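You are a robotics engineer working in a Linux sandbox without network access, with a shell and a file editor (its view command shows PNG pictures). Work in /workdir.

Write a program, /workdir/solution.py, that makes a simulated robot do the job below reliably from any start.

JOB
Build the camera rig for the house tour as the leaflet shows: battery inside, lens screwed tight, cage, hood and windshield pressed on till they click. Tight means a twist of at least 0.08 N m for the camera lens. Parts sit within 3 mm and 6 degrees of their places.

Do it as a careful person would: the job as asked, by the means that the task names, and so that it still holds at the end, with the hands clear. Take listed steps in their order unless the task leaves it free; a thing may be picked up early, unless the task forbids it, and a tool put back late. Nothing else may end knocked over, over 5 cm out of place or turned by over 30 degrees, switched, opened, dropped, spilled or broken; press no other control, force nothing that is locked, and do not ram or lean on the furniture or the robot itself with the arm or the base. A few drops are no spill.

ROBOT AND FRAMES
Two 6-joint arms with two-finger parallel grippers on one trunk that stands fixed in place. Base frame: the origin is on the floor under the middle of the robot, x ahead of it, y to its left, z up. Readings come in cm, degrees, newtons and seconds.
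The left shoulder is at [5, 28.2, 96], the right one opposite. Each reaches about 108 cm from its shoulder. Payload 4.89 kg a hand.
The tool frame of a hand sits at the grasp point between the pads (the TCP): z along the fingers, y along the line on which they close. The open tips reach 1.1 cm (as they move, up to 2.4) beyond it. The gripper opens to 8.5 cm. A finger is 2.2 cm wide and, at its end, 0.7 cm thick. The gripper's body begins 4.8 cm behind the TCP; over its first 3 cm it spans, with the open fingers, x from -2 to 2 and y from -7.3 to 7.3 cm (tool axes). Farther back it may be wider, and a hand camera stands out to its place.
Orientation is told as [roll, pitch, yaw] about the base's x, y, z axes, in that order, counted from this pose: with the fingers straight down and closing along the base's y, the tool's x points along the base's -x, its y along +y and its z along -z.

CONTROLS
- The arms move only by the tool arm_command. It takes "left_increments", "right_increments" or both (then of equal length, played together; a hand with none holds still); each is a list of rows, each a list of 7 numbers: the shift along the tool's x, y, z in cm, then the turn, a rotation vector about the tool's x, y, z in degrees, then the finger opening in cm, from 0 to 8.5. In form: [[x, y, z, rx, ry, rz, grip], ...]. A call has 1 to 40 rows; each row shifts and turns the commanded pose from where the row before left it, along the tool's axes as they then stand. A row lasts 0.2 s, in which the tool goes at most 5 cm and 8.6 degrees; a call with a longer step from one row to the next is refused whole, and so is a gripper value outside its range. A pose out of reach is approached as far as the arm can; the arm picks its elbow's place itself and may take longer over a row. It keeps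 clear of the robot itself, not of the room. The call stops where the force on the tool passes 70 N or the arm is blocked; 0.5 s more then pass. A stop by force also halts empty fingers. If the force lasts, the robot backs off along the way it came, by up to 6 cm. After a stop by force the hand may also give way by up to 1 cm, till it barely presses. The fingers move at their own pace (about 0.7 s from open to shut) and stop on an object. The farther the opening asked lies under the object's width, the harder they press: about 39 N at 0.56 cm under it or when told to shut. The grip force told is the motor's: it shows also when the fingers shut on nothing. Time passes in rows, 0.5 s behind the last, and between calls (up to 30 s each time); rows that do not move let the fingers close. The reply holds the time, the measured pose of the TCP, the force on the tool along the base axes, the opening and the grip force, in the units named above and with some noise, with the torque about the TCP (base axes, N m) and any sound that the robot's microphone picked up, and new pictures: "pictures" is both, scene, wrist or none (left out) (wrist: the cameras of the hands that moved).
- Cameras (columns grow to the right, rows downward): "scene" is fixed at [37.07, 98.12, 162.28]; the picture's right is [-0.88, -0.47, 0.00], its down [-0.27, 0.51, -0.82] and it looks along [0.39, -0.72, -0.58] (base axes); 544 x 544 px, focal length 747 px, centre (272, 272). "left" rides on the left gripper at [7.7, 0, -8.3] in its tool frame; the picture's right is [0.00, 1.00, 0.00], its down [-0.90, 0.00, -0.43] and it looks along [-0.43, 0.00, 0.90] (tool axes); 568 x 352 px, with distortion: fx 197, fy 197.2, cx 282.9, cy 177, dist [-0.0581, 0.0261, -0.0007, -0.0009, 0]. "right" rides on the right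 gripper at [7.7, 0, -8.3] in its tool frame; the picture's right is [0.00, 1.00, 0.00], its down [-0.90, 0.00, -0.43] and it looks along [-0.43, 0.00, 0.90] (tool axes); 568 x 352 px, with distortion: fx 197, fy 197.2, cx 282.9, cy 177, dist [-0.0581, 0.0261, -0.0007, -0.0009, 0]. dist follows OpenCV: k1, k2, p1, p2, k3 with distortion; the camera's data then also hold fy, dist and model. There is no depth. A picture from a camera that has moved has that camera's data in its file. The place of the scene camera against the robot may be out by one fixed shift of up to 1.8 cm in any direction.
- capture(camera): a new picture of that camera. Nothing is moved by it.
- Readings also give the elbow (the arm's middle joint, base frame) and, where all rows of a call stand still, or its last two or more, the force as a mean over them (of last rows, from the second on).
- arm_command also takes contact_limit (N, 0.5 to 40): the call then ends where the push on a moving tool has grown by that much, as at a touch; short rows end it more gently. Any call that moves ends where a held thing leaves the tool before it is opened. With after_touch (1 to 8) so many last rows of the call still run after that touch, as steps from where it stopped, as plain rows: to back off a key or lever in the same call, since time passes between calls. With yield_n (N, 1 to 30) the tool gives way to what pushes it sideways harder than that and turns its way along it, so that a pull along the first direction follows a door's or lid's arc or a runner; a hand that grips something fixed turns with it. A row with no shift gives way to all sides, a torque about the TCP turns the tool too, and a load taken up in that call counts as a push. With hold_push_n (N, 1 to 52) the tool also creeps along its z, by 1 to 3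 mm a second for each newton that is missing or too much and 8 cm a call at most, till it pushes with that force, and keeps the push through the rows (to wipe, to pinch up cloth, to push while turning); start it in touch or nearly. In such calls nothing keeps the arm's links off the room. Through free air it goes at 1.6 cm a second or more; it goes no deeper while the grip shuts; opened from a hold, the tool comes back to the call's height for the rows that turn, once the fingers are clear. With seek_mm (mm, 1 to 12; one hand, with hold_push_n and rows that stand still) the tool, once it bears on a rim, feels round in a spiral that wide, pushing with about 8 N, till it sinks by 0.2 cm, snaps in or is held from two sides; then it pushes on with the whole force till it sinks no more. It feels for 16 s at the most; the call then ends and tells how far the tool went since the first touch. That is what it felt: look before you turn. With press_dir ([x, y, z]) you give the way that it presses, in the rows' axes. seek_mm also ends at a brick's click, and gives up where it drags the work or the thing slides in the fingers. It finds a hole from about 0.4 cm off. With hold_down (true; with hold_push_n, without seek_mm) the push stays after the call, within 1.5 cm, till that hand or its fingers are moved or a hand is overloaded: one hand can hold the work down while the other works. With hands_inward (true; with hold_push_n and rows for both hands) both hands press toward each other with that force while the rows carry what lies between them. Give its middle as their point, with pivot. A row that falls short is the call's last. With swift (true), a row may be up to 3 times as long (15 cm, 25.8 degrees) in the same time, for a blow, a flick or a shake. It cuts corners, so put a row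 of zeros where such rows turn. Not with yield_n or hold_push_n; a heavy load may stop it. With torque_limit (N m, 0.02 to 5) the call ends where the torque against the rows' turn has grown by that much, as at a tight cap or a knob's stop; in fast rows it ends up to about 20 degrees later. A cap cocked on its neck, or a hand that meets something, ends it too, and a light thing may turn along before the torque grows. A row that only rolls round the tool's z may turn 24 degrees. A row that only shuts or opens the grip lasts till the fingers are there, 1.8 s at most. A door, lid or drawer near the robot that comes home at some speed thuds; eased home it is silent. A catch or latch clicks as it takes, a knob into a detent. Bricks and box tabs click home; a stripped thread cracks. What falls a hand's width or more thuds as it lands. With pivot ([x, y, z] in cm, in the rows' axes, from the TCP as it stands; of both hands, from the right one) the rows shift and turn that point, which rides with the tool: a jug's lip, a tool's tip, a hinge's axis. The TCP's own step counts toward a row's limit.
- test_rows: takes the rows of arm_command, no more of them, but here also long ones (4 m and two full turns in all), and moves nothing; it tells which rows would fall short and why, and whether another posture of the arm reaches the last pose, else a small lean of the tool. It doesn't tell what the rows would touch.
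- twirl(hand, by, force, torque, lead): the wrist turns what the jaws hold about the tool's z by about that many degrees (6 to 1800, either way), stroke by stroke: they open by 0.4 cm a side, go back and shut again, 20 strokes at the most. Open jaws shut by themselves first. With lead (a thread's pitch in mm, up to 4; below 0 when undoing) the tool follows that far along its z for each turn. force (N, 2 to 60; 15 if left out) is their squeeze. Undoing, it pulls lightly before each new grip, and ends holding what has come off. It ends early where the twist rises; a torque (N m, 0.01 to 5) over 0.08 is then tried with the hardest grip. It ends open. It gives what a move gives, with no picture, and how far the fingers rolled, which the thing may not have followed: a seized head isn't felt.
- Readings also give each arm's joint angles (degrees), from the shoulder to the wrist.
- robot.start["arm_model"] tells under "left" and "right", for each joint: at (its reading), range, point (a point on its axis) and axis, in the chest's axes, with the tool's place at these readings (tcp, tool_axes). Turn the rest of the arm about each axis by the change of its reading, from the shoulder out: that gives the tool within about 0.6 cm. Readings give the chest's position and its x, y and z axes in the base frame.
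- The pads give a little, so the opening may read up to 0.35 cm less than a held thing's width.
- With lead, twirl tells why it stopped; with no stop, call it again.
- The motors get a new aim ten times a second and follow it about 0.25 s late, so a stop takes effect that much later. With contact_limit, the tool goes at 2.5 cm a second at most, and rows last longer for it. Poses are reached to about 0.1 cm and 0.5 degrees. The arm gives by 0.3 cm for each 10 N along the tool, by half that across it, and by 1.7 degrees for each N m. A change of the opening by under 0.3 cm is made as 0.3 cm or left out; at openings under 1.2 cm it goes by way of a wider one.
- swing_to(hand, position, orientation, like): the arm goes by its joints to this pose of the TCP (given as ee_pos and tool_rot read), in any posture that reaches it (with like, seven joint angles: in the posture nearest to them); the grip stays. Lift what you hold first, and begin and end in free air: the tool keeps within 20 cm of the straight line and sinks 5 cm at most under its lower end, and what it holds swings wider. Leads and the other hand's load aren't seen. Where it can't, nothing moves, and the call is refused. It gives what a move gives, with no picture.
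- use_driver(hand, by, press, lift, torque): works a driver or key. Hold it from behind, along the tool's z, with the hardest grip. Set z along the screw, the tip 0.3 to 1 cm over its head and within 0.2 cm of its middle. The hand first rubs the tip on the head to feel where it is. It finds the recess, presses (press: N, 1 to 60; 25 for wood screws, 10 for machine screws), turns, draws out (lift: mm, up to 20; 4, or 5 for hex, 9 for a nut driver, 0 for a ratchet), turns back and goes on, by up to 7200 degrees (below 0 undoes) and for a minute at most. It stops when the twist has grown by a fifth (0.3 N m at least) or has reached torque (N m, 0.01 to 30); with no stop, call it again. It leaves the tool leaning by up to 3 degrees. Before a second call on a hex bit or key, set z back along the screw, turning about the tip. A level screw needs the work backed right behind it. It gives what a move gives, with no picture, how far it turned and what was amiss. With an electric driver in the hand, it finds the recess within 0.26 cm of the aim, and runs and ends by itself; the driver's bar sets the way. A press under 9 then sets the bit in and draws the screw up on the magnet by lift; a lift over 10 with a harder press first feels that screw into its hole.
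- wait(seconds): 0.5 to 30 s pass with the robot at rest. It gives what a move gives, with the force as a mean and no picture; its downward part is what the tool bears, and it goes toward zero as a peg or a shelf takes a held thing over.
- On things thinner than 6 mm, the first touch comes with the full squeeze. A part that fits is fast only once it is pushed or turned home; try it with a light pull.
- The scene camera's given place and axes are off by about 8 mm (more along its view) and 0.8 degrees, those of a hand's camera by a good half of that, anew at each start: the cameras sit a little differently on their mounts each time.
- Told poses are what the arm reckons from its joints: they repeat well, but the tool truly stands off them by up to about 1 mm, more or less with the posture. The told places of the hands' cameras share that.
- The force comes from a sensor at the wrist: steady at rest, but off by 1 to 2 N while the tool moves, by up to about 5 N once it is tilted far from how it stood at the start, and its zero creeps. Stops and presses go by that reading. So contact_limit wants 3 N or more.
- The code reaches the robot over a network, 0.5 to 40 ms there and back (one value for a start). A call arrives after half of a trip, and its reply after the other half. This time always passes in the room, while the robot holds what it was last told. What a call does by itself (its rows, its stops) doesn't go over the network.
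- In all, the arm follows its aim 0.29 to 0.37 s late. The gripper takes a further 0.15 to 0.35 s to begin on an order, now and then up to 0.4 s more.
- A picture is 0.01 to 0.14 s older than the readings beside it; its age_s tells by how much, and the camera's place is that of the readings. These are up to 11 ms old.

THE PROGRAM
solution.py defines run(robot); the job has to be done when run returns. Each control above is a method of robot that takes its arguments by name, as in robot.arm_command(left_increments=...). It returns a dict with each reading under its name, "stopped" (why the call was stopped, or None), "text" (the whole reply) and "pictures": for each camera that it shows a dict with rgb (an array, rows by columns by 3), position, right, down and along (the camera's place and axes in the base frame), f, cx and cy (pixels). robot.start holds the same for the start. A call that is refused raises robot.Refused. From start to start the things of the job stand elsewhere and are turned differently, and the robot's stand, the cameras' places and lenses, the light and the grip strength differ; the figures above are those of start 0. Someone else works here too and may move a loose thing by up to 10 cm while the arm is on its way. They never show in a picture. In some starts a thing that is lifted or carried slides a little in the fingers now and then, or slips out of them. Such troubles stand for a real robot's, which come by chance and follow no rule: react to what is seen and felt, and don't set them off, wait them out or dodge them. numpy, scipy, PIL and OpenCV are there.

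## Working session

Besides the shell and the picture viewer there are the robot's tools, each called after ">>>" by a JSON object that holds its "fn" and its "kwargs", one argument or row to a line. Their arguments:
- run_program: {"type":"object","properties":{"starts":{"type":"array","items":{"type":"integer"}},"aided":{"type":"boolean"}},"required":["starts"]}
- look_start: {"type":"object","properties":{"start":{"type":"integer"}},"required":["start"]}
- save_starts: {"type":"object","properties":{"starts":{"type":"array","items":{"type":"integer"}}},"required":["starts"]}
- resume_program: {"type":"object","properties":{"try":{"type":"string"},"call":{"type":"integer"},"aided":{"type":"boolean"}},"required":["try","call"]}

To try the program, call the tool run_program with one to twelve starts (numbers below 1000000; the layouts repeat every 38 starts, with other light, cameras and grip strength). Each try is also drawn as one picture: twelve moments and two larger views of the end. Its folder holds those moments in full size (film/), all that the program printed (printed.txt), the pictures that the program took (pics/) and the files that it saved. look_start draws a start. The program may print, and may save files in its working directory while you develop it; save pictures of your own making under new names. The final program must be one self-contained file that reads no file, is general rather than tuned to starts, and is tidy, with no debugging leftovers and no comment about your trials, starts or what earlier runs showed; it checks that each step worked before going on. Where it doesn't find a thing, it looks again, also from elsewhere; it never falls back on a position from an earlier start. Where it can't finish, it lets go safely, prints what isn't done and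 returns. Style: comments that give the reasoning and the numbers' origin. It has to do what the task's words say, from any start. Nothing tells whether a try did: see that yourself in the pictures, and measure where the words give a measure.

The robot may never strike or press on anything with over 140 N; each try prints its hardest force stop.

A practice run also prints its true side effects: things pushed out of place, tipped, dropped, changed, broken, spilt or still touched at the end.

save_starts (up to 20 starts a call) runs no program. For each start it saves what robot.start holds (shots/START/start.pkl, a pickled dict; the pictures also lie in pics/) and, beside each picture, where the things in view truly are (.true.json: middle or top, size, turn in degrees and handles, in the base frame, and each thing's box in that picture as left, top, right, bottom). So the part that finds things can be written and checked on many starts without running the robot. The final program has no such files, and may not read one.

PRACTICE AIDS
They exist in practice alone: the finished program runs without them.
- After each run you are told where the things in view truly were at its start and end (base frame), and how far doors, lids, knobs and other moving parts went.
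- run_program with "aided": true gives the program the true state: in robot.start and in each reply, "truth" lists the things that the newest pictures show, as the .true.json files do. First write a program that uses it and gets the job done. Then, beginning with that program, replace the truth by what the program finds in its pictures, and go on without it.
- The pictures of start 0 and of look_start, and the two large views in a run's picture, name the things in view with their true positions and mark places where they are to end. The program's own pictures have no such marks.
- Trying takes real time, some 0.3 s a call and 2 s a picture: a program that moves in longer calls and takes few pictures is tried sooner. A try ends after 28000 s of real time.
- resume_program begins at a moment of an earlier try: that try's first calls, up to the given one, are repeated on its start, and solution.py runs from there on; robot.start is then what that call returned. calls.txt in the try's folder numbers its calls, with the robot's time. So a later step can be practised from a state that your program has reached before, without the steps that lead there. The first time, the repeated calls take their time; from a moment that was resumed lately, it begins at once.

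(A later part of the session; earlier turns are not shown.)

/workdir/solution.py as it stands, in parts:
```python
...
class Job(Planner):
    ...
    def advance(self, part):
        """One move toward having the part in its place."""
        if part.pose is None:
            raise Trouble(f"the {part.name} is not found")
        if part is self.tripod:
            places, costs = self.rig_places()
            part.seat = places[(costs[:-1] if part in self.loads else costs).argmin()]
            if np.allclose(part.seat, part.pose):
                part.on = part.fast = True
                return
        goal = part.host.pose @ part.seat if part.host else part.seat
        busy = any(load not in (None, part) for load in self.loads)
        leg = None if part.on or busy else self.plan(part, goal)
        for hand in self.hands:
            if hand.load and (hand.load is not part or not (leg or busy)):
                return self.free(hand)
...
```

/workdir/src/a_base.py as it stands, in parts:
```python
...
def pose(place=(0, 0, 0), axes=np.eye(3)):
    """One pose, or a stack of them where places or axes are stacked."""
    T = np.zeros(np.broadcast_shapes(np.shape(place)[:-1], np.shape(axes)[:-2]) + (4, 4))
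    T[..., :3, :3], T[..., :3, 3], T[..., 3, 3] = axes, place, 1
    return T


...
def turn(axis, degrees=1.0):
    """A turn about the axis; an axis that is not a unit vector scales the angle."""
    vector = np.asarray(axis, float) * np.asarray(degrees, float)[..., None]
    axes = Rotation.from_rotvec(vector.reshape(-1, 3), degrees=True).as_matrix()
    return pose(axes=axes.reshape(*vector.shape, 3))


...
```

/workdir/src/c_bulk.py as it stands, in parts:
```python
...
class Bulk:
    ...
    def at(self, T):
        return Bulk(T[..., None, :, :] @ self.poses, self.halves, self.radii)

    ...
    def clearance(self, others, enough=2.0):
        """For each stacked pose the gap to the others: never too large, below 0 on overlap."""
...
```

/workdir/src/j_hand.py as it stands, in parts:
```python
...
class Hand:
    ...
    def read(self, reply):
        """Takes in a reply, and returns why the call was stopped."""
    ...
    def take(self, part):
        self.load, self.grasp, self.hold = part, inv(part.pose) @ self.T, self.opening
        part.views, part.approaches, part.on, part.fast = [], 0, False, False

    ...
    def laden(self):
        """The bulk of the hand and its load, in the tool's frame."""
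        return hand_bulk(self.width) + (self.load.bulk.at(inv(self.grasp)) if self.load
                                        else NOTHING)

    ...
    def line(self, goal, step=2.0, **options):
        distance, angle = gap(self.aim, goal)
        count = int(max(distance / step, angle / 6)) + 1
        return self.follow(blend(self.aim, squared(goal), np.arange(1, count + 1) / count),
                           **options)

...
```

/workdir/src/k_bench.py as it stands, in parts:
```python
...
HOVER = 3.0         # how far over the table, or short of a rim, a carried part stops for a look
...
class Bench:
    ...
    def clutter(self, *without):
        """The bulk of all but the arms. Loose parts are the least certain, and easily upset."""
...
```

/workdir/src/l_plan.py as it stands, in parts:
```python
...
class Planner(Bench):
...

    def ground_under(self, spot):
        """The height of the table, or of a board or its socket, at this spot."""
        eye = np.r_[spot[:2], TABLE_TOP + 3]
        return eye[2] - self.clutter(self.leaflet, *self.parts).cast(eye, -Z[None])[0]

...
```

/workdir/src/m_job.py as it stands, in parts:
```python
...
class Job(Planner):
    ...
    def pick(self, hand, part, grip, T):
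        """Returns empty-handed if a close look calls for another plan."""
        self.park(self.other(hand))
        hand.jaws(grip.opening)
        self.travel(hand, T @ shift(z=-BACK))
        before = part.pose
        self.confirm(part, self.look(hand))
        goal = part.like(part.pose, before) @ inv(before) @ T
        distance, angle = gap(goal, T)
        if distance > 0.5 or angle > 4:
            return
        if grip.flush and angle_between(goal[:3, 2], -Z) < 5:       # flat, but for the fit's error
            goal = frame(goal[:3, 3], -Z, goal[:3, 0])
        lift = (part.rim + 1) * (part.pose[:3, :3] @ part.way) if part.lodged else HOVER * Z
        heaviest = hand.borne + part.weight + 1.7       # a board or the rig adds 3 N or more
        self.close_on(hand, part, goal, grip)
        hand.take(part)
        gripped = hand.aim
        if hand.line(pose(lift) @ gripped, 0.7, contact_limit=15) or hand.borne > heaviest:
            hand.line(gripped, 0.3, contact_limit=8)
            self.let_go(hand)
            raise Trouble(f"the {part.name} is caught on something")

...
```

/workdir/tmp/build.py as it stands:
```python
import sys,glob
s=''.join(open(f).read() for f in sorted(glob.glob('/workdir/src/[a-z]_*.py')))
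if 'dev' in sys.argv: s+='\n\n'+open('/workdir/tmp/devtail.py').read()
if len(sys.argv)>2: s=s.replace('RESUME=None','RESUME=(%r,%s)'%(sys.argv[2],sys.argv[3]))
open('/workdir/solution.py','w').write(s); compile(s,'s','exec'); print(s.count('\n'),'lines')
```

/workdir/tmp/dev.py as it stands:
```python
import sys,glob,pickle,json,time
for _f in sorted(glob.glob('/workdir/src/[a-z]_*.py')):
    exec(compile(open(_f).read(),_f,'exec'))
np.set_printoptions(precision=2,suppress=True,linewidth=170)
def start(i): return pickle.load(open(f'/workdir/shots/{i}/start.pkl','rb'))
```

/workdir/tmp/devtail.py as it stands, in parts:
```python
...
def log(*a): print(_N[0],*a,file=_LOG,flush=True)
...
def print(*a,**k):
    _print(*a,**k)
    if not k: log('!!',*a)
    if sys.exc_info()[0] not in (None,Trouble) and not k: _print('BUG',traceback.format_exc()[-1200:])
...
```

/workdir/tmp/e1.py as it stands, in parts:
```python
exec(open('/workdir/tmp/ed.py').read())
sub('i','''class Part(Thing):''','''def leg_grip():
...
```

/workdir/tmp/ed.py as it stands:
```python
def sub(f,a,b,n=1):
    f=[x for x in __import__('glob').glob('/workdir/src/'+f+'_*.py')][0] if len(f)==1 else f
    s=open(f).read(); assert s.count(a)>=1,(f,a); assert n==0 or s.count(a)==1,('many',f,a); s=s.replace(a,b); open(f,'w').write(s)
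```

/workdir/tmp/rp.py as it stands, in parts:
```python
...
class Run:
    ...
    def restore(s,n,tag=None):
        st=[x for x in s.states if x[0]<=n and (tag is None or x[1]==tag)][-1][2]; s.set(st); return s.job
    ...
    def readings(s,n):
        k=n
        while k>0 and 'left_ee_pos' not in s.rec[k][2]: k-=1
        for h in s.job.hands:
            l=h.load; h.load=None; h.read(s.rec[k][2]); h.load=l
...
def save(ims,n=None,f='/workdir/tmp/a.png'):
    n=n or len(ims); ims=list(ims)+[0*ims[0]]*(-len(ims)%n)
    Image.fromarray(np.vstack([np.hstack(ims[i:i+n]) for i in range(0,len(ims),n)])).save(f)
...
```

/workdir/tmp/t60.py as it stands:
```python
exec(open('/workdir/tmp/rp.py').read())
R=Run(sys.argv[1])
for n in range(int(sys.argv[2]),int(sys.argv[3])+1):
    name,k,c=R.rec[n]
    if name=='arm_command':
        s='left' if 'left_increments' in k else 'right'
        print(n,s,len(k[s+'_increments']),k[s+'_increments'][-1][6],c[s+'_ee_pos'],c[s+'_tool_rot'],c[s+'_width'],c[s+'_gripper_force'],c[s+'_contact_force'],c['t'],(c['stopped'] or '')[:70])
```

View /workdir/tmp/a.png

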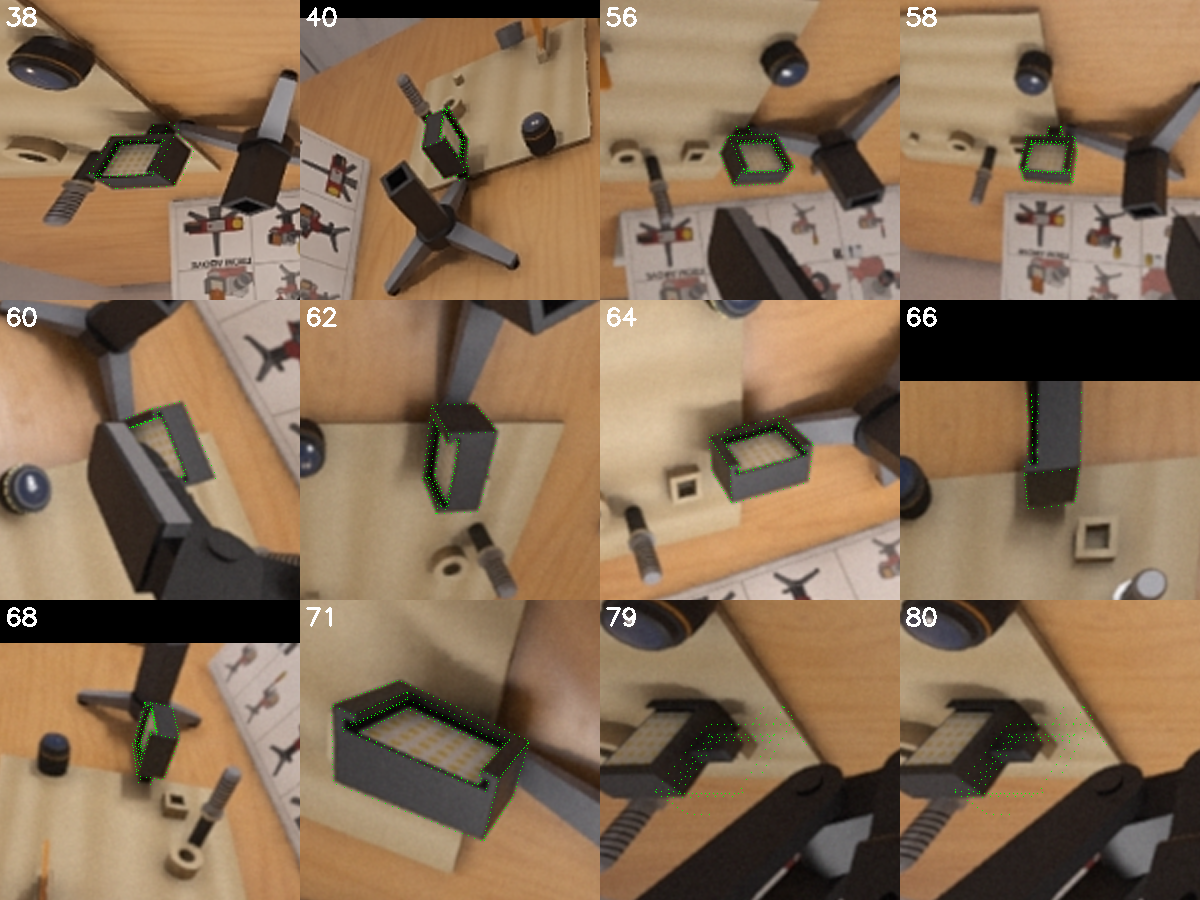

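```bash
cd /workdir && cat > tmp/e2.py <<'EOF'
exec(open('/workdir/tmp/ed.py').read())
sub('l','''    def ground_under(self, spot):''','''    def tripod_lift(self, hand):
        """Straight up, unless a foot of the held tripod reaches under a part and would tip it."""
        lifts = HOVER * (Z + np.vstack([0 * X, turn(Z, range(0, 360, 30))[:, :3, 0]]))
        path = pose(np.multiply.outer([0.25, 0.5, 0.75, 1], lifts)) @ hand.aim
        overlaps = hand.laden.at(path).clearance(self.clutter(self.tripod), 0)
        return lifts[overlaps.reshape(4, -1).sum(0).argmax()]

    def ground_under(self, spot):''')
sub('m','''        hand.take(part)
        gripped = hand.aim
        if hand.line(pose(lift)''','''        hand.take(part)
        gripped, lift = hand.aim, self.tripod_lift(hand) if part is self.tripod else lift
        if hand.line(pose(lift)''')
EOF
python tmp/e2.py; cat > tmp/t98.py <<'EOF'
exec(open('/workdir/tmp/rp.py').read())
import re
for d in sorted(glob.glob('/workdir/runs/0[68][0-58]_*')):
    try: L=open(d+'/log.txt').read().split('\n')
    except Exception: continue
    ns=[int(l.split()[0]) for l in L if 'closed tripod 3' in l]
    if not ns: continue
    try: R=Run(d.split('/')[-1])
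    except Exception as e: print(d,e); continue
    for n in ns:
        J=R.restore(n+2,'advance'); h=[h for h in J.hands if h.load]
        if not h: continue
        h=h[0]; R.readings(n); h.aim=h.T
        print(d.split('/')[-1],n,J.tripod_lift(h))
EOF
python tmp/t98.py
```

```text
060_start144 42 [0. 0. 3.]
060_start146 38 [0. 0. 3.]
060_start147 39 [0. 0. 3.]
060_start9 74 [0. 0. 3.]
062_start149 42 [0. 0. 3.]
062_start151 39 [0. 0. 3.]
062_start152 40 [0. 0. 3.]
062_start153 37 [0. 0. 3.]
062_start153 85 [0. 0. 3.]
062_start154 37 [0. 0. 3.]
065_start155 39 [0. 0. 3.]
065_start156 40 [0. 0. 3.]
065_start157 37 [0. 0. 3.]
065_start158 38 [0. 0. 3.]
065_start158 102 [0. 0. 3.]
065_start160 39 [0. 0. 3.]
068_start161 38 [0. 0. 3.]
068_start162 37 [0. 0. 3.]
068_start162 104 [0. 0. 3.]
068_start163 39 [0. 0. 3.]
068_start164 39 [0. 0. 3.]
068_start166 76 [0. 0. 3.]
083_start167 37 [0. 0. 3.]
083_start168 39 [0. 0. 3.]
083_start169 38 [0. 0. 3.]
085_start173 40 [0. 0. 3.]
085_start174 39 [0. 0. 3.]
085_start175 75 [0. 3. 3.]
085_start176 38 [0. 0. 3.]
085_start176 105 [0. 0. 3.]
085_start177 40 [0. 0. 3.]
```

```bash
cd /workdir && python - <<'EOF'
exec(open('/workdir/tmp/ed.py').read())
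sub('m','''        gripped, lift = hand.aim, self.tripod_lift(hand) if part is self.tripod else lift
''','''        if part is self.tripod:
            lift = self.tripod_lift(hand)
        gripped = hand.aim
''')
EOF
python tmp/build.py && python -m py_compile solution.py && awk 'length>100' solution.py | wc -l; grep -n -i -E "trial|\bruns?\b|earlier|debug|TODO|open\(|pickle|\.json|start [0-9]|FOAM_OFF|RESUME|practice|truth" solution.py | cut -c1-150; sed -n 1,45p solution.py; python -m pyflakes solution.py 2>/dev/null | head; tail -32 solution.py
```

```text
2743 lines
0
2718:def run(robot):
"""Builds the camera rig in the leaflet's order.

The hands' cameras survey the table, and a model of each thing is fitted to their pictures. The
tripod is set where both hands reach it. Then, part by part, one hand brings the part, changing its
grasp on the table if need be, while the other one watches or holds the camera. A part counts as on
when it is seen on its seat; cage, hood and windshield must also have clicked, and the lens must
have taken its torque. Whatever goes amiss leads to a new survey and a new plan.
"""

import contextlib
import functools
import itertools
import re

import cv2
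import numpy as np
from scipy import ndimage
from scipy.spatial import ConvexHull
from scipy.spatial.transform import Rotation

# ----------------------------------------------------------------------------------------------
# Poses: 4 x 4 matrices or stacks of them, lengths in cm, angles in degrees
# ----------------------------------------------------------------------------------------------

X, Y, Z = np.eye(3)
FINGERS_DOWN = np.diag([-1.0, 1.0, -1.0])       # the tool's axes at roll = pitch = yaw = 0


def unit(v):
    v = np.asarray(v, float)
    return v / np.maximum(np.linalg.norm(v, axis=-1, keepdims=True), 1e-12)


def pose(place=(0, 0, 0), axes=np.eye(3)):
    """One pose, or a stack of them where places or axes are stacked."""
    T = np.zeros(np.broadcast_shapes(np.shape(place)[:-1], np.shape(axes)[:-2]) + (4, 4))
    T[..., :3, :3], T[..., :3, 3], T[..., 3, 3] = axes, place, 1
    return T


def shift(x=0.0, y=0.0, z=0.0):
    return pose((x, y, z))


def turn(axis, degrees=1.0):
        """Lays down whatever the hand still holds, and takes the hand away."""
        if hand.load:
            self.free(hand)
        self.park(hand)


def run(robot):
    job, troubles, informed = Job(robot), 0, False
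    for _ in range(100):        # a part takes two moves, and two more for each change of grasp
        try:
            if not informed:
                job.take_stock()
                informed = True
            if job.undone():
                job.advance(job.undone()[0])
            if not job.undone():
                job.inspect()
                if not job.undone():
                    break
                raise Trouble(f"the {job.undone()[0].name} does not sit as it should")
        except Exception as why:        # a refused call or a failed fit must not strand the arms
            troubles, informed = troubles + 1, False
            if troubles > 12:
                print(f"Giving up, since {why}.")
                break
            print(f"Looking again, since {why}.")
    for hand in job.hands * 3:      # setting a part down may take more than one go
        try:
            job.clear(hand)
        except Exception as why:
            print(f"The {hand.side} hand is not clear yet, since {why}.")
    print("Not done: " + ", ".join(part.name for part in job.undone()) if job.undone() else "Done.")
```

```bash
cd /workdir && sed -i 's/if troubles > 12:/if troubles > 16:/' src/m_job.py && python tmp/build.py && python -m py_compile solution.py && cp solution.py /tmp/final_a.py && md5sum solution.py
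```

```text
2743 lines
da770a4bee695c9cff0bed9fd8a0ee4d  solution.py
```

>>> {"fn": "run_program", "kwargs": {
  "starts": [179,180,181,182,183,184]
}}

```text
start 179: the program ran to its end; ended at 992 s after 395 calls; force stops 0; side effects: none; picture: runs/086_start179/film.png
truly, at the start (base frame, cm): tripod grip middle [76.9, 4.7, 79.0], turned 74.0 degrees; battery pack middle [66.2, 32.7, 77.1], turned 69.0 degrees; video camera middle [96.8, 28.9, 76.3], turned 180.0 degrees; video light middle [63.9, -18.6, 75.4], turned 99.0 degrees; light filter middle [75.3, -35.2, 77.4], turned -89.0 degrees; microphone middle [91.8, -30.1, 78.8], turned -22.0 degrees; camera cage middle [90.6, 43.6, 77.4], turned 6.0 degrees; camera lens middle [81.8, -20.4, 76.3], turned -147.0 degrees; lens hood middle [66.5, -28.2, 75.0], turned 13.0 degrees; foam windshield middle [94.4, -22.1, 77.6], turned 122.0 degrees; parts board middle [82.3, -27.6, 75.2], turned -89.0 degrees; parts board middle [81.8, 34.0, 75.0], turned -88.0 degrees
truly, at the end (base frame, cm): tripod grip middle [78.7, 0.1, 79.0], turned -90.0 degrees; video camera middle [76.4, 0.2, 89.0], turned -90.0 degrees; video light middle [76.4, -6.7, 89.4], turned -90.0 degrees; light filter middle [75.5, -6.7, 91.4], turned -90.0 degrees; microphone middle [76.6, 6.8, 90.3], turned -22.0 degrees; camera cage middle [76.6, 0.1, 85.4], turned -90.0 degrees; camera lens middle [73.5, 0.2, 89.6], turned -90.0 degrees; lens hood middle [71.6, 0.2, 89.6], turned 90.0 degrees; foam windshield middle [76.6, 6.8, 93.3], turned 169.0 degrees
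Done.

start 180: the program ran to its end; ended at 1908 s after 735 calls; force stops 0; side effects: none; picture: runs/086_start180/film.png
truly, at the start (base frame, cm): tripod grip middle [74.6, -0.2, 79.0], turned 133.0 degrees; battery pack middle [73.2, 36.1, 77.9], turned -89.0 degrees; video camera middle [66.8, 36.4, 76.3], turned 118.0 degrees; video light middle [98.1, -20.8, 75.4], turned -43.0 degrees; light filter middle [70.9, -37.3, 77.4], turned -96.0 degrees; microphone middle [88.3, -37.6, 78.8], turned 165.0 degrees; camera cage middle [88.0, 24.9, 77.4], turned -60.0 degrees; camera lens middle [68.8, -19.2, 76.3], turned -69.0 degrees; lens hood middle [65.8, -42.1, 75.5], turned -52.0 degrees; foam windshield middle [96.3, -26.5, 75.7], turned 90.0 degrees; parts board middle [78.8, -30.6, 75.2], turned -96.0 degrees; parts board middle [82.4, 27.5, 75.0], turned -87.0 degrees
truly, at the end (base frame, cm): tripod grip middle [78.9, -0.1, 79.0], turned -90.0 degrees; video camera middle [76.6, 0.0, 89.0], turned -90.0 degrees; video light middle [76.5, -7.0, 89.4], turned -90.0 degrees; light filter middle [75.6, -7.0, 91.4], turned -90.0 degrees; microphone middle [76.7, 6.6, 90.3], turned 130.0 degrees; camera cage middle [76.8, -0.1, 85.4], turned -90.0 degrees; camera lens middle [73.7, -0.1, 89.6], turned 90.0 degrees; lens hood middle [71.8, -0.1, 89.6], turned 90.0 degrees; foam windshield middle [76.7, 6.6, 93.3], turned -146.0 degrees
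truly, parts that move: green mailer left front ear turns from 90 (shut) to 0 (open) degrees: -0 at the start, -0 to -0 on the way, -0 at the end; green mailer left inner wall turns from 90 (shut) to 0 (open) degrees: 0 at the start, 0 to 0 on the way, 0 at the end; green mailer left outer wall turns from 90 (shut) to 0 (open) degrees: -0 at the start, -0 to -0 on the way, -0 at the end; green mailer front wall turns from 90 (shut) to 0 (open) degrees: 0 at the start, 0 to 0 on the way, 0 at the end
Looking again, since the battery has slipped out of the left hand.
Looking again, since the camera seems no longer to be where it was.
Looking again, since the lens has slipped out of the right hand.
Looking again, since the lens has slipped out of the right hand.
Looking again, since something is in the way of setting the lens down.
Looking again, since the light has slipped out of the right hand.
Done.

start 181: the program ran to its end; ended at 868 s after 347 calls; force stops 0; side effects: none; picture: runs/086_start181/film.png
truly, at the start (base frame, cm): tripod grip middle [80.1, 14.8, 79.0], turned -96.0 degrees; battery pack middle [95.6, 31.0, 77.1], turned -102.0 degrees; video camera middle [69.8, 47.8, 76.6], turned 16.0 degrees; video light middle [66.6, -20.8, 78.0], turned -114.0 degrees; light filter middle [73.7, -26.6, 77.4], turned -71.0 degrees; microphone middle [87.4, -24.9, 78.8], turned 41.0 degrees; camera cage middle [84.1, 48.9, 77.4], turned 78.0 degrees; camera lens middle [67.8, -28.4, 76.1], turned -167.0 degrees; lens hood middle [87.4, -3.3, 75.5], turned -5.0 degrees; foam windshield middle [70.0, -8.6, 77.6], turned -15.0 degrees; parts board middle [78.0, -17.2, 75.2], turned -71.0 degrees; parts board middle [78.7, 43.7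, 75.0], turned -99.0 degrees
truly, at the end (base frame, cm): tripod grip middle [78.9, 10.3, 79.0], turned -90.0 degrees; video camera middle [76.5, 10.3, 89.0], turned -90.0 degrees; video light middle [76.6, 3.4, 89.4], turned -89.0 degrees; light filter middle [75.6, 3.4, 91.4], turned 91.0 degrees; microphone middle [76.7, 17.0, 90.3], turned 72.0 degrees; camera cage middle [76.8, 10.3, 85.4], turned -90.0 degrees; camera lens middle [73.7, 10.3, 89.6], turned 90.0 degrees; lens hood middle [71.8, 10.3, 89.6], turned 90.0 degrees; foam windshield middle [76.7, 17.0, 93.3], turned -115.0 degrees; parts board middle [78.7, 43.7, 75.0], turned -99.0 degrees
Done.

start 182: the program ran to its end; ended at 963 s after 377 calls; force stops 0; side effects: none; picture: runs/086_start182/film.png
truly, at the start (base frame, cm): tripod grip middle [79.5, 6.9, 79.0], turned -113.0 degrees; battery pack middle [79.4, 32.1, 77.9], turned -172.0 degrees; video camera middle [83.4, 49.0, 76.4], turned 92.0 degrees; video light middle [101.2, -17.6, 77.2], turned 9.0 degrees; light filter middle [76.8, -28.4, 77.4], turned -85.0 degrees; microphone middle [89.7, -38.3, 75.1], turned -178.0 degrees; camera cage middle [94.1, 27.4, 77.4], turned 178.0 degrees; camera lens middle [71.1, -24.1, 76.3], turned 24.0 degrees; lens hood middle [93.6, -32.5, 75.5], turned 76.0 degrees; foam windshield middle [81.0, -8.8, 77.6], turned -9.0 degrees; parts board middle [87.8, 35.9, 75.0], turned -88.0 degrees
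truly, at the end (base frame, cm): tripod grip middle [82.2, 3.1, 79.0], turned -91.0 degrees; video camera middle [79.8, 3.1, 89.0], turned -91.0 degrees; video light middle [79.7, -3.8, 89.4], turned -91.0 degrees; light filter middle [78.8, -3.7, 91.4], turned 89.0 degrees; microphone middle [80.2, 9.8, 90.3], turned -59.0 degrees; camera cage middle [80.1, 3.1, 85.4], turned -91.0 degrees; camera lens middle [77.0, 3.1, 89.6], turned 89.0 degrees; lens hood middle [75.1, 3.2, 89.6], turned 89.0 degrees; foam windshield middle [80.2, 9.8, 93.3], turned -106.0 degrees
Done.

start 183: the program ran to its end; ended at 982 s after 374 calls; force stops 0; side effects: none; picture: runs/086_start183/film.png
truly, at the start (base frame, cm): tripod grip middle [79.4, 5.9, 79.0], turned -175.0 degrees; battery pack middle [82.1, 16.7, 75.2], turned -23.0 degrees; video camera middle [94.3, 27.0, 76.3], turned 96.0 degrees; video light middle [96.4, -26.6, 75.4], turned -13.0 degrees; light filter middle [73.9, -33.0, 77.4], turned -90.0 degrees; microphone middle [80.9, -42.2, 75.1], turned -5.0 degrees; camera cage middle [87.8, 40.3, 77.4], turned 152.0 degrees; camera lens middle [65.4, -14.0, 75.5], turned 9.0 degrees; lens hood middle [80.2, -18.1, 75.8], turned 39.0 degrees; foam windshield middle [91.7, -34.7, 77.6], turned 11.0 degrees; parts board middle [81.0, -25.5, 75.2], turned -90.0 degrees; parts board middle [79.6, 31.9, 75.0], turned -88.0 degrees
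truly, at the end (base frame, cm): tripod grip middle [78.8, 0.0, 79.0], turned -90.0 degrees; video camera middle [76.5, 0.0, 89.0], turned -90.0 degrees; video light middle [76.5, -6.9, 89.4], turned -91.0 degrees; light filter middle [75.5, -6.8, 91.4], turned 88.0 degrees; microphone middle [76.7, 6.7, 90.3], turned 16.0 degrees; camera cage middle [76.7, 0.0, 85.4], turned -90.0 degrees; camera lens middle [73.6, 0.0, 89.6], turned 90.0 degrees; lens hood middle [71.7, 0.0, 89.6], turned -90.0 degrees; foam windshield middle [76.7, 6.7, 93.3], turned 63.0 degrees
Done.

start 184: the program ran to its end; ended at 1162 s after 478 calls; force stops 0; side effects: none; picture: runs/086_start184/film.png
truly, at the start (base frame, cm): tripod grip middle [77.9, 0.8, 79.0], turned 172.0 degrees; battery pack middle [81.7, 19.8, 77.9], turned -75.0 degrees; video camera middle [65.5, 36.5, 75.8], turned -14.0 degrees; video light middle [66.8, -42.6, 77.2], turned -95.0 degrees; light filter middle [73.9, -38.0, 77.4], turned -90.0 degrees; microphone middle [78.5, -47.3, 75.1], turned -2.0 degrees; camera cage middle [90.4, 37.1, 77.4], turned 94.0 degrees; camera lens middle [95.3, -35.7, 75.5], turned -57.0 degrees; lens hood middle [65.7, -20.0, 75.0], turned -83.0 degrees; foam windshield middle [65.5, -26.9, 76.9], turned 163.0 degrees; parts board middle [81.0, -30.5, 75.2], turned -90.0 degrees
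truly, at the end (base frame, cm): tripod grip middle [78.8, 0.0, 79.0], turned -90.0 degrees; video camera middle [76.4, 0.0, 89.0], turned -90.0 degrees; video light middle [76.5, -7.0, 89.4], turned -90.0 degrees; light filter middle [75.5, -6.9, 91.4], turned -90.0 degrees; microphone middle [76.6, 6.7, 90.3], turned 55.0 degrees; camera cage middle [76.7, 0.0, 85.4], turned -90.0 degrees; camera lens middle [73.6, 0.0, 89.6], turned 90.0 degrees; lens hood middle [71.7, 0.0, 89.6], turned -90.0 degrees; foam windshield middle [76.6, 6.7, 93.3], turned -93.0 degrees
Looking again, since the cage has slipped out of the left hand.
Looking again, since the fingers did not close on the hood as they should.
Done.
```

View /workdir/runs/086_start180/film.png

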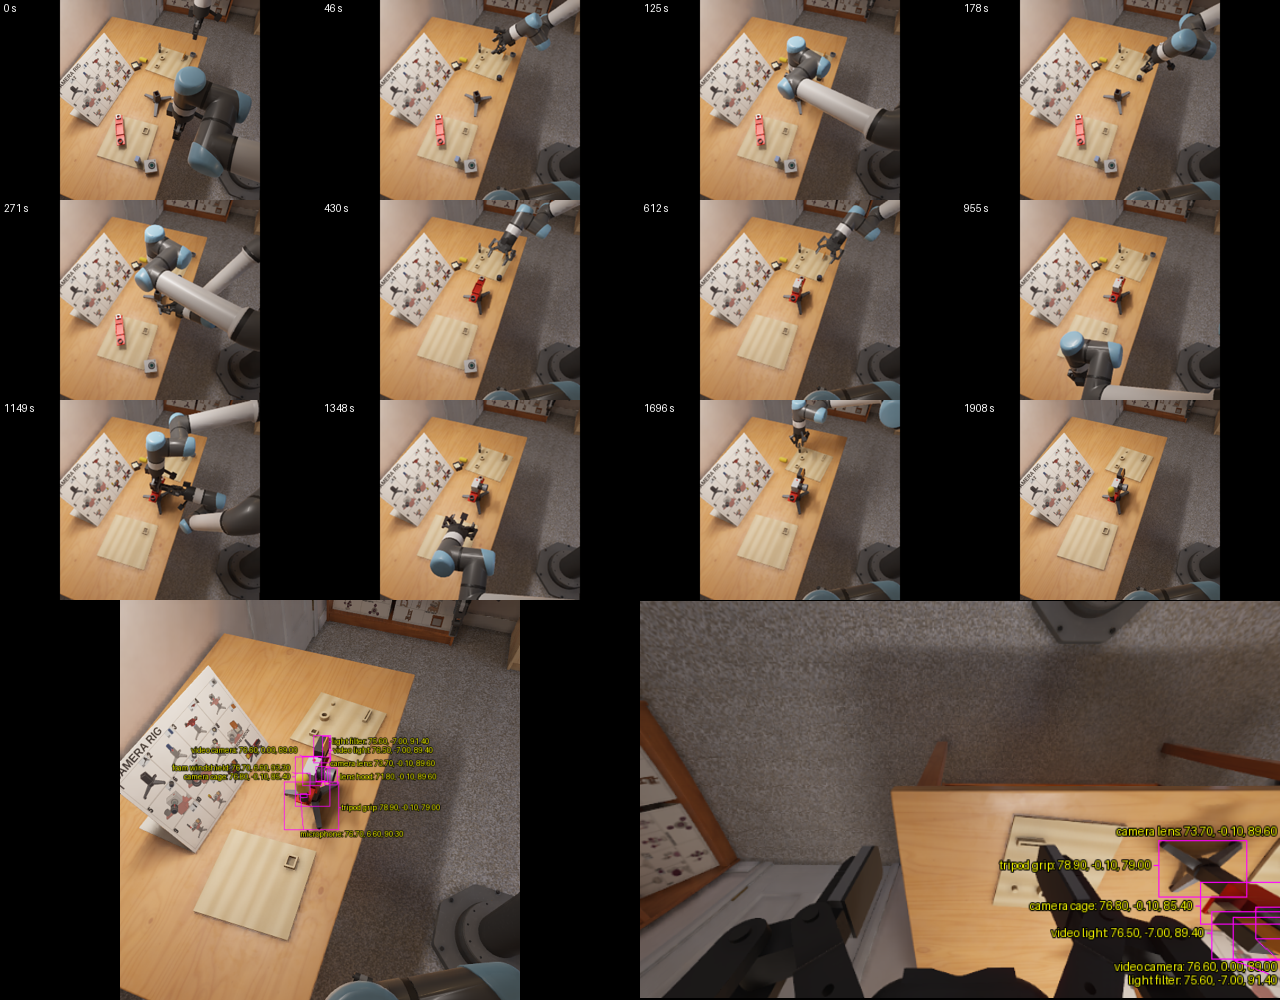

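```bash
cd /workdir; grep -E "hood" runs/083_start172/log.txt | cut -c1-170; n=$(grep "did not close" runs/083_start172/log.txt | cut -d' ' -f1); python tmp/t60.py 083_start172 $((n-10)) $n | cut -c1-200; grep -h -B4 "did not close" runs/0[5-8]*/log.txt | grep -E "plan|confirm|did not|arm_command" | cut -c1-150
```

```text
32 find hood 0.76 [ 65.62 -17.5   75.47] [ 0.27 -0.08  0.96]
175 plan hood right w4.1 lean 16 final 524s
186 !! Looking again, since the fingers did not close on the hood as they should.
236 find hood 0.79 [ 63.63 -15.81  74.97] [ 0. -0.  1.]
236 plan hood right w4.1 lean 0 final 611s
244  closed hood 4.0
245 plan hood right held final 629s
266  SEATED hood
417  SEATED hood
176 left 18 7.0 [51.53, 51.81, 103.83] [-0.1, -0.3, 0.5] 7.04 0.1 [0.3, -0.1, 0.8] 486.0 
177 left 1 7.0 [51.53, 51.82, 103.83] [0.0, -0.3, 0.5] 7.04 0.0 [0.4, -0.1, 0.9] 486.8 
178 left 1 7.0 [51.99, 52.01, 103.96] [-0.1, -0.2, 0.0] 7.04 0.0 [-0.2, 0.1, 0.6] 487.7 
179 right 1 5.48 [64.63, 0.02, 89.48] [91.7, -46.6, -89.0] 5.43 0.0 [0.9, 2.6, 2.7] 489.0 
180 right 8 5.48 [63.78, -10.49, 85.83] [13.7, -45.0, -20.2] 5.43 0.0 [1.4, 0.7, 1.8] 491.3 
181 right 6 5.48 [63.22, -17.09, 83.61] [-0.2, -16.2, -9.1] 5.43 0.1 [0.4, 0.0, 0.5] 494.9 
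183 right 1 5.48 [63.62, -17.2, 82.24] [1.0, -16.6, -8.8] 5.43 0.0 [0.8, 0.2, 1.0] 496.2 
184 right 10 5.48 [64.92, -17.29, 78.16] [1.4, -16.8, -9.0] 5.48 1.3 [0.7, 0.7, 3.6] 499.0 stopped in row 10 (right hand): the force on the tool changed by as mu
185 right 7 5.48 [65.01, -17.24, 78.15] [1.2, -16.7, -8.9] 5.48 0.3 [0.6, 1.3, 2.7] 500.3 stopped in row 4 (right hand): the force on the tool changed by as muc
186 right 7 5.48 [62.84, -17.13, 84.72] [1.0, -16.7, -8.8] 5.43 0.1 [0.9, 0.2, 0.3] 503.8 
187 plan lens right w3.3 lean 1 final 403s
193  confirm [ 0.02  0.05  0.   -0.06  0.2   4.85] 0.75
199 !! Looking again, since the fingers did not close on the lens as they should.
95 plan battery left w1.8 lean 2 final 257s
103  confirm [ 0.13 -0.06 -0.02  0.5   0.11 -6.33] 0.54
103 plan battery left w1.8 lean 2 final 267s
105  confirm [-0.06  0.04 -0.    0.73  0.83 -2.64] 0.52
111 !! Looking again, since the fingers did not close on the battery as they should.
156 plan battery left w1.8 lean 2 final 333s
160  confirm [ 0.17  0.02 -0.01 -0.19 -0.6   1.81] 0.57
166 !! Looking again, since the fingers did not close on the battery as they should.
130 plan lens left w3.3 lean 0 final 403s
134  confirm [ 0.1  -0.19  0.05  0.06  0.55  1.89] 0.74
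140 !! Looking again, since the fingers did not close on the lens as they should.
371 plan hood right w4.1 lean 1 final 1082s
377  confirm [ -0.04   0.01   0.01   0.45   0.24 -12.11] 0.76
383 !! Looking again, since the fingers did not close on the hood as they should.
303 plan light left w2.2 lean 45 final 935s
307  confirm [-0.04  0.08 -0.33  0.57  0.08  0.01] 0.82
313 !! Looking again, since the fingers did not close on the light as they should.
358 plan light left w2.2 lean 45 final 1014s
362  confirm [-0.03  0.05 -0.41  0.14 -0.11  0.09] 0.82
368 !! Looking again, since the fingers did not close on the light as they should.
413 plan light left w2.2 lean 45 final 1089s
417  confirm [-0.03  0.06 -0.26  0.48  0.1   0.04] 0.85
423 !! Looking again, since the fingers did not close on the light as they should.
454 plan windshield right w3.4 lean 17 final 936s
460  confirm [-0.08 -0.01  0.04 -0.26 -0.9   2.08] 0.84
466 !! Looking again, since the fingers did not close on the windshield as they should.
175 plan hood right w4.1 lean 16 final 524s
182  confirm [ 0.09  0.08  0.02  0.89 -0.85 12.26] 0.75
184    > arm_command r {'contact_limit': 6} [0.7, 0.7, 3.6] ['stopped in row 10 (right hand']
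185    > arm_command r {'contact_limit': 6} [0.6, 1.3, 2.7] ['stopped in row 4 (right hand']
186 !! Looking again, since the fingers did not close on the hood as they should.
```

>>> {"fn": "run_program", "kwargs": {
  "starts": [185,186,187,188,189,190]
}}

```text
start 185: the program ran to its end; ended at 1365 s after 572 calls; force stops 0; side effects: none; picture: runs/087_start185/film.png
truly, at the start (base frame, cm): tripod grip middle [73.2, -0.3, 79.0], turned -103.0 degrees; battery pack middle [68.3, 26.5, 77.9], turned -140.0 degrees; video camera middle [75.8, 44.0, 76.3], turned 93.0 degrees; video light middle [91.4, -16.3, 78.0], turned -123.0 degrees; light filter middle [75.8, -34.8, 77.4], turned -86.0 degrees; microphone middle [65.5, -20.1, 78.0], turned -179.0 degrees; camera cage middle [89.6, 36.0, 77.4], turned 128.0 degrees; camera lens middle [82.2, -15.9, 76.3], turned 121.0 degrees; lens hood middle [69.5, -37.8, 75.5], turned 116.0 degrees; foam windshield middle [71.9, -20.8, 77.6], turned 145.0 degrees; parts board middle [82.3, -26.7, 75.2], turned -86.0 degrees; parts board middle [80.5, 30.3, 75.0], turned -89.0 degrees
truly, at the end (base frame, cm): tripod grip middle [78.8, 0.3, 79.0], turned -88.0 degrees; video camera middle [76.5, 0.2, 89.0], turned -88.0 degrees; video light middle [76.7, -6.7, 89.4], turned -89.0 degrees; light filter middle [75.8, -6.7, 91.4], turned 91.0 degrees; microphone middle [76.5, 6.9, 90.3], turned -32.0 degrees; camera cage middle [76.7, 0.2, 85.4], turned -88.0 degrees; camera lens middle [73.7, 0.1, 89.6], turned -88.0 degrees; lens hood middle [71.8, 0.0, 89.6], turned 92.0 degrees; foam windshield middle [76.5, 6.9, 93.3], turned 121.0 degrees
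Looking again, since the right hand has met something on its way.
Looking again, since the camera has slipped out of the left hand.
Looking again, since the filter seems no longer to be where it was.
Looking again, since the windshield has slipped out of the right hand.
Done.

start 186: the program ran to its end; ended at 1128 s after 471 calls; force stops 0; side effects: none; picture: runs/087_start186/film.png
truly, at the start (base frame, cm): tripod grip middle [81.0, 9.0, 79.0], turned 38.0 degrees; battery pack middle [71.2, 43.0, 77.9], turned 67.0 degrees; video camera middle [72.3, 24.7, 75.8], turned 1.0 degrees; video light middle [86.5, -33.0, 78.0], turned 107.0 degrees; light filter middle [72.0, -29.9, 77.4], turned -94.0 degrees; microphone middle [96.0, -25.1, 78.0], turned -89.0 degrees; camera cage middle [91.5, 48.1, 77.4], turned -40.0 degrees; camera lens middle [70.1, -12.0, 76.3], turned 84.0 degrees; lens hood middle [75.5, -19.8, 75.8], turned -176.0 degrees; foam windshield middle [96.2, -20.5, 75.7], turned -91.0 degrees; parts board middle [83.5, 41.1, 75.0], turned -82.0 degrees; parts board middle [79.6, -22.9, 75.2], turned -94.0 degrees
truly, at the end (base frame, cm): tripod grip middle [78.9, 0.2, 79.0], turned -91.0 degrees; video camera middle [76.6, 0.3, 89.0], turned -91.0 degrees; video light middle [76.5, -6.6, 89.4], turned -92.0 degrees; light filter middle [75.6, -6.5, 91.4], turned -92.0 degrees; microphone middle [76.9, 7.0, 90.3], turned -27.0 degrees; camera cage middle [76.8, 0.3, 85.4], turned -91.0 degrees; camera lens middle [73.7, 0.4, 89.6], turned 89.0 degrees; lens hood middle [71.8, 0.4, 89.6], turned -91.0 degrees; foam windshield middle [76.9, 7.0, 93.3], turned -96.0 degrees; parts board middle [83.5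, 41.1, 75.0], turned -82.0 degrees
Looking again, since the hood has slipped out of the right hand.
Done.

start 187: the program ran to its end; ended at 917 s after 379 calls; force stops 0; side effects: none; picture: runs/087_start187/film.png
truly, at the start (base frame, cm): tripod grip middle [76.6, 8.0, 79.0], turned -21.0 degrees; battery pack middle [66.4, 31.9, 77.1], turned -59.0 degrees; video camera middle [87.5, 45.8, 76.6], turned -121.0 degrees; video light middle [83.6, -9.9, 78.0], turned -126.0 degrees; light filter middle [73.9, -28.0, 77.4], turned -90.0 degrees; microphone middle [84.0, -31.2, 78.8], turned -19.0 degrees; camera cage middle [83.3, 30.5, 77.4], turned -117.0 degrees; camera lens middle [67.2, -17.2, 75.9], turned -36.0 degrees; lens hood middle [65.7, -25.2, 75.0], turned -151.0 degrees; foam windshield middle [98.4, -24.5, 75.7], turned 88.0 degrees; parts board middle [81.3, 38.9, 75.0], turned -91.0 degrees; parts board middle [81.0, -20.5, 75.2], turned -90.0 degrees
truly, at the end (base frame, cm): tripod grip middle [76.9, 4.3, 79.0], turned -90.0 degrees; video camera middle [74.6, 4.3, 89.0], turned -90.0 degrees; video light middle [74.6, -2.6, 89.4], turned -91.0 degrees; light filter middle [73.7, -2.5, 91.4], turned 89.0 degrees; microphone middle [74.9, 11.0, 90.3], turned 7.0 degrees; camera cage middle [74.8, 4.3, 85.4], turned -90.0 degrees; camera lens middle [71.8, 4.3, 89.6], turned 90.0 degrees; lens hood middle [69.8, 4.3, 89.6], turned 90.0 degrees; foam windshield middle [74.9, 11.0, 93.3], turned -12.0 degrees; parts board middle [81.3, 38.9, 75.0], turned -91.0 degrees
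Looking again, since the tripod seems no longer to be where it was.
Done.

start 188: the program ran to its end; ended at 1081 s after 455 calls; force stops 0; side effects: none; picture: runs/087_start188/film.png
truly, at the start (base frame, cm): tripod grip middle [72.3, -2.6, 79.0], turned 104.0 degrees; battery pack middle [73.0, 24.5, 77.9], turned -83.0 degrees; video camera middle [66.9, 18.2, 76.2], turned -179.0 degrees; video light middle [82.8, -21.2, 78.0], turned -15.0 degrees; light filter middle [75.4, -37.0, 77.4], turned -86.0 degrees; microphone middle [66.4, -33.1, 78.0], turned 153.0 degrees; camera cage middle [88.6, 30.6, 77.4], turned 113.0 degrees; camera lens middle [75.6, -22.7, 76.3], turned -174.0 degrees; lens hood middle [66.0, -43.4, 75.0], turned 66.0 degrees; foam windshield middle [65.2, -24.6, 75.7], turned 96.0 degrees; parts board middle [81.5, 26.4, 75.0], turned -79.0 degrees; parts board middle [82.0, -28.9, 75.2], turned -86.0 degrees
truly, at the end (base frame, cm): tripod grip middle [78.9, 0.3, 79.0], turned -90.0 degrees; video camera middle [76.6, 0.3, 89.0], turned -90.0 degrees; video light middle [76.6, -6.7, 89.4], turned -89.0 degrees; light filter middle [75.6, -6.7, 91.4], turned -89.0 degrees; microphone middle [76.8, 7.0, 90.3], turned -53.0 degrees; camera cage middle [76.8, 0.3, 85.4], turned -90.0 degrees; camera lens middle [73.7, 0.3, 89.6], turned -90.0 degrees; lens hood middle [71.8, 0.3, 89.6], turned 90.0 degrees; foam windshield middle [76.8, 7.0, 93.3], turned -16.0 degrees
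Looking again, since the tripod seems no longer to be where it was.
Looking again, since the battery has slipped out of the left hand.
Done.

start 189: the program ran to its end; ended at 1006 s after 415 calls; force stops 0; side effects: none; picture: runs/087_start189/film.png
truly, at the start (base frame, cm): tripod grip middle [73.0, 7.4, 79.0], turned -45.0 degrees; battery pack middle [74.3, 30.7, 77.9], turned 47.0 degrees; video camera middle [65.7, 40.5, 76.6], turned 126.0 degrees; video light middle [92.4, -19.4, 78.0], turned -155.0 degrees; light filter middle [73.5, -33.5, 77.4], turned -95.0 degrees; microphone middle [97.5, -38.7, 75.1], turned 90.0 degrees; camera cage middle [91.3, 42.1, 77.1], turned -127.0 degrees; camera lens middle [67.2, -37.3, 75.9], turned 177.0 degrees; lens hood middle [72.4, -26.3, 75.8], turned 6.0 degrees; foam windshield middle [84.5, -32.4, 77.6], turned -6.0 degrees; parts board middle [81.2, -26.6, 75.2], turned -95.0 degrees; parts board middle [78.1, 34.9, 75.0], turned -78.0 degrees
truly, at the end (base frame, cm): tripod grip middle [78.9, 0.0, 79.0], turned -90.0 degrees; video camera middle [76.6, 0.0, 89.0], turned -90.0 degrees; video light middle [76.6, -6.9, 89.4], turned -90.0 degrees; light filter middle [75.6, -6.9, 91.4], turned -89.0 degrees; microphone middle [76.8, 6.7, 90.3], turned 76.0 degrees; camera cage middle [76.8, 0.0, 85.4], turned -90.0 degrees; camera lens middle [73.7, 0.0, 89.6], turned -90.0 degrees; lens hood middle [71.8, 0.0, 89.6], turned 90.0 degrees; foam windshield middle [76.8, 6.7, 93.3], turned 161.0 degrees; parts board middle [78.1, 34.9, 75.0], turned -78.0 degrees
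Looking again, since the cage has slipped out of the left hand.
Done.

start 190: the program ran to its end; ended at 912 s after 362 calls; force stops 0; side effects: none; picture: runs/087_start190/film.png
truly, at the start (base frame, cm): tripod grip middle [86.8, 2.1, 79.0], turned 171.0 degrees; battery pack middle [85.2, 19.5, 77.9], turned -178.0 degrees; video camera middle [73.5, 27.3, 76.6], turned -30.0 degrees; video light middle [86.6, -27.7, 78.0], turned -104.0 degrees; light filter middle [76.2, -37.8, 77.4], turned -100.0 degrees; microphone middle [91.3, -41.8, 78.8], turned -21.0 degrees; camera cage middle [93.0, 33.6, 77.4], turned 111.0 degrees; camera lens middle [68.9, -34.7, 75.7], turned 88.0 degrees; lens hood middle [98.2, -32.3, 75.5], turned 140.0 degrees; foam windshield middle [75.5, -24.9, 77.6], turned -68.0 degrees; parts board middle [84.6, -31.7, 75.2], turned -100.0 degrees; parts board middle [85.7, 29.8, 75.0], turned -82.0 degrees
truly, at the end (base frame, cm): tripod grip middle [79.9, -0.1, 79.0], turned -89.0 degrees; video camera middle [77.6, -0.1, 89.0], turned -89.0 degrees; video light middle [77.7, -7.1, 89.4], turned -90.0 degrees; light filter middle [76.8, -7.1, 91.4], turned 90.0 degrees; microphone middle [77.6, 6.5, 90.3], turned 174.0 degrees; camera cage middle [77.8, -0.1, 85.4], turned -89.0 degrees; camera lens middle [74.7, -0.2, 89.6], turned -89.0 degrees; lens hood middle [72.8, -0.2, 89.6], turned -89.0 degrees; foam windshield middle [77.6, 6.5, 93.3], turned -42.0 degrees
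Done.
```

```bash
md5sum /workdir/solution.py
```

```text
da770a4bee695c9cff0bed9fd8a0ee4d  /workdir/solution.py
```

```bash
cd /workdir && ls runs/087_start185 runs/087_start185/film && cat runs/087_start185/printed.txt | head -8 && python - <<'EOF'
import glob,cv2,numpy as np
from PIL import Image
ims=[]
for d in sorted(glob.glob('/workdir/runs/08[67]_*')):
    f=sorted(glob.glob(d+'/pics/*.png'),key=lambda f:int(f.split('/')[-1].split('_')[0]))
    a=np.array(Image.open(f[-2]).convert('RGB'))[:300,134:434].copy()
    cv2.putText(a,d[-3:],(5,25),0,0.8,(255,255,255),2); ims.append(a)
Image.fromarray(np.vstack([np.hstack(ims[i:i+4]) for i in (0,4,8)])).save('/workdir/tmp/a.png')
EOF
python - <<'EOF'
import numpy as np
# true end positions as reported: cage (x,y,yaw), camera, light, filter, mic, lens, hood, windshield
R={179:[(76.6,.1,-90),(76.4,.2),(76.4,-6.7),(75.5,-6.7),(76.6,6.8),(73.5,.2),(71.6,.2),(76.6,6.8)],
180:[(76.8,-.1,-90),(76.6,0),(76.5,-7),(75.6,-7),(76.7,6.6),(73.7,-.1),(71.8,-.1),(76.7,6.6)],
181:[(76.8,10.3,-90),(76.5,10.3),(76.6,3.4),(75.6,3.4),(76.7,17),(73.7,10.3),(71.8,10.3),(76.7,17)],
182:[(80.1,3.1,-91),(79.8,3.1),(79.7,-3.8),(78.8,-3.7),(80.2,9.8),(77,3.1),(75.1,3.2),(80.2,9.8)],
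183:[(76.7,0,-90),(76.5,0),(76.5,-6.9),(75.5,-6.8),(76.7,6.7),(73.6,0),(71.7,0),(76.7,6.7)],
184:[(76.7,0,-90),(76.4,0),(76.5,-7),(75.5,-6.9),(76.6,6.7),(73.6,0),(71.7,0),(76.6,6.7)],
185:[(76.7,.2,-88),(76.5,.2),(76.7,-6.7),(75.8,-6.7),(76.5,6.9),(73.7,.1),(71.8,0),(76.5,6.9)],
186:[(76.8,.3,-91),(76.6,.3),(76.5,-6.6),(75.6,-6.5),(76.9,7),(73.7,.4),(71.8,.4),(76.9,7)],
187:[(74.8,4.3,-90),(74.6,4.3),(74.6,-2.6),(73.7,-2.5),(74.9,11),(71.8,4.3),(69.8,4.3),(74.9,11)],
188:[(76.8,.3,-90),(76.6,.3),(76.6,-6.7),(75.6,-6.7),(76.8,7),(73.7,.3),(71.8,.3),(76.8,7)],
189:[(76.8,0,-90),(76.6,0),(76.6,-6.9),(75.6,-6.9),(76.8,6.7),(73.7,0),(71.8,0),(76.8,6.7)],
190:[(77.8,-.1,-89),(77.6,-.1),(77.7,-7.1),(76.8,-7.1),(77.6,6.5),(74.7,-.2),(72.8,-.2),(77.6,6.5)]}
seat=np.array([(-.2,0),(-.2,-6.9),(-1.15,-6.9),(0,6.7),(-3.1,0),(-5,0),(0,6.7)])
for k,(c,*p) in R.items():
    a=np.radians(c[2]+90); M=np.array([[np.cos(a),-np.sin(a)],[np.sin(a),np.cos(a)]])
    print(k,'largest offset from a seat %.1f mm'%(10*np.linalg.norm((np.array(p)-c[:2])@M-seat,axis=1).max()))
EOF
```

```text
runs/087_start185:
calls.txt
film
film.png
pics
printed.txt
solution.py

runs/087_start185/film:
00_0s.png
01_38s.png
02_103s.png
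03_154s.png
04_224s.png
05_314s.png
06_388s.png
07_547s.png
08_804s.png
09_1002s.png
10_1174s.png
11_1365s.png
Looking again, since the right hand has met something on its way.
Looking again, since the camera has slipped out of the left hand.
Looking again, since the filter seems no longer to be where it was.
Looking again, since the windshield has slipped out of the right hand.
Done.
179 largest offset from a seat 1.1 mm
180 largest offset from a seat 1.0 mm
181 largest offset from a seat 1.0 mm
182 largest offset from a seat 1.0 mm
183 largest offset from a seat 1.1 mm
184 largest offset from a seat 1.0 mm
185 largest offset from a seat 1.0 mm
186 largest offset from a seat 1.1 mm
187 largest offset from a seat 1.1 mm
188 largest offset from a seat 1.1 mm
189 largest offset from a seat 0.5 mm
190 largest offset from a seat 1.3 mm
```

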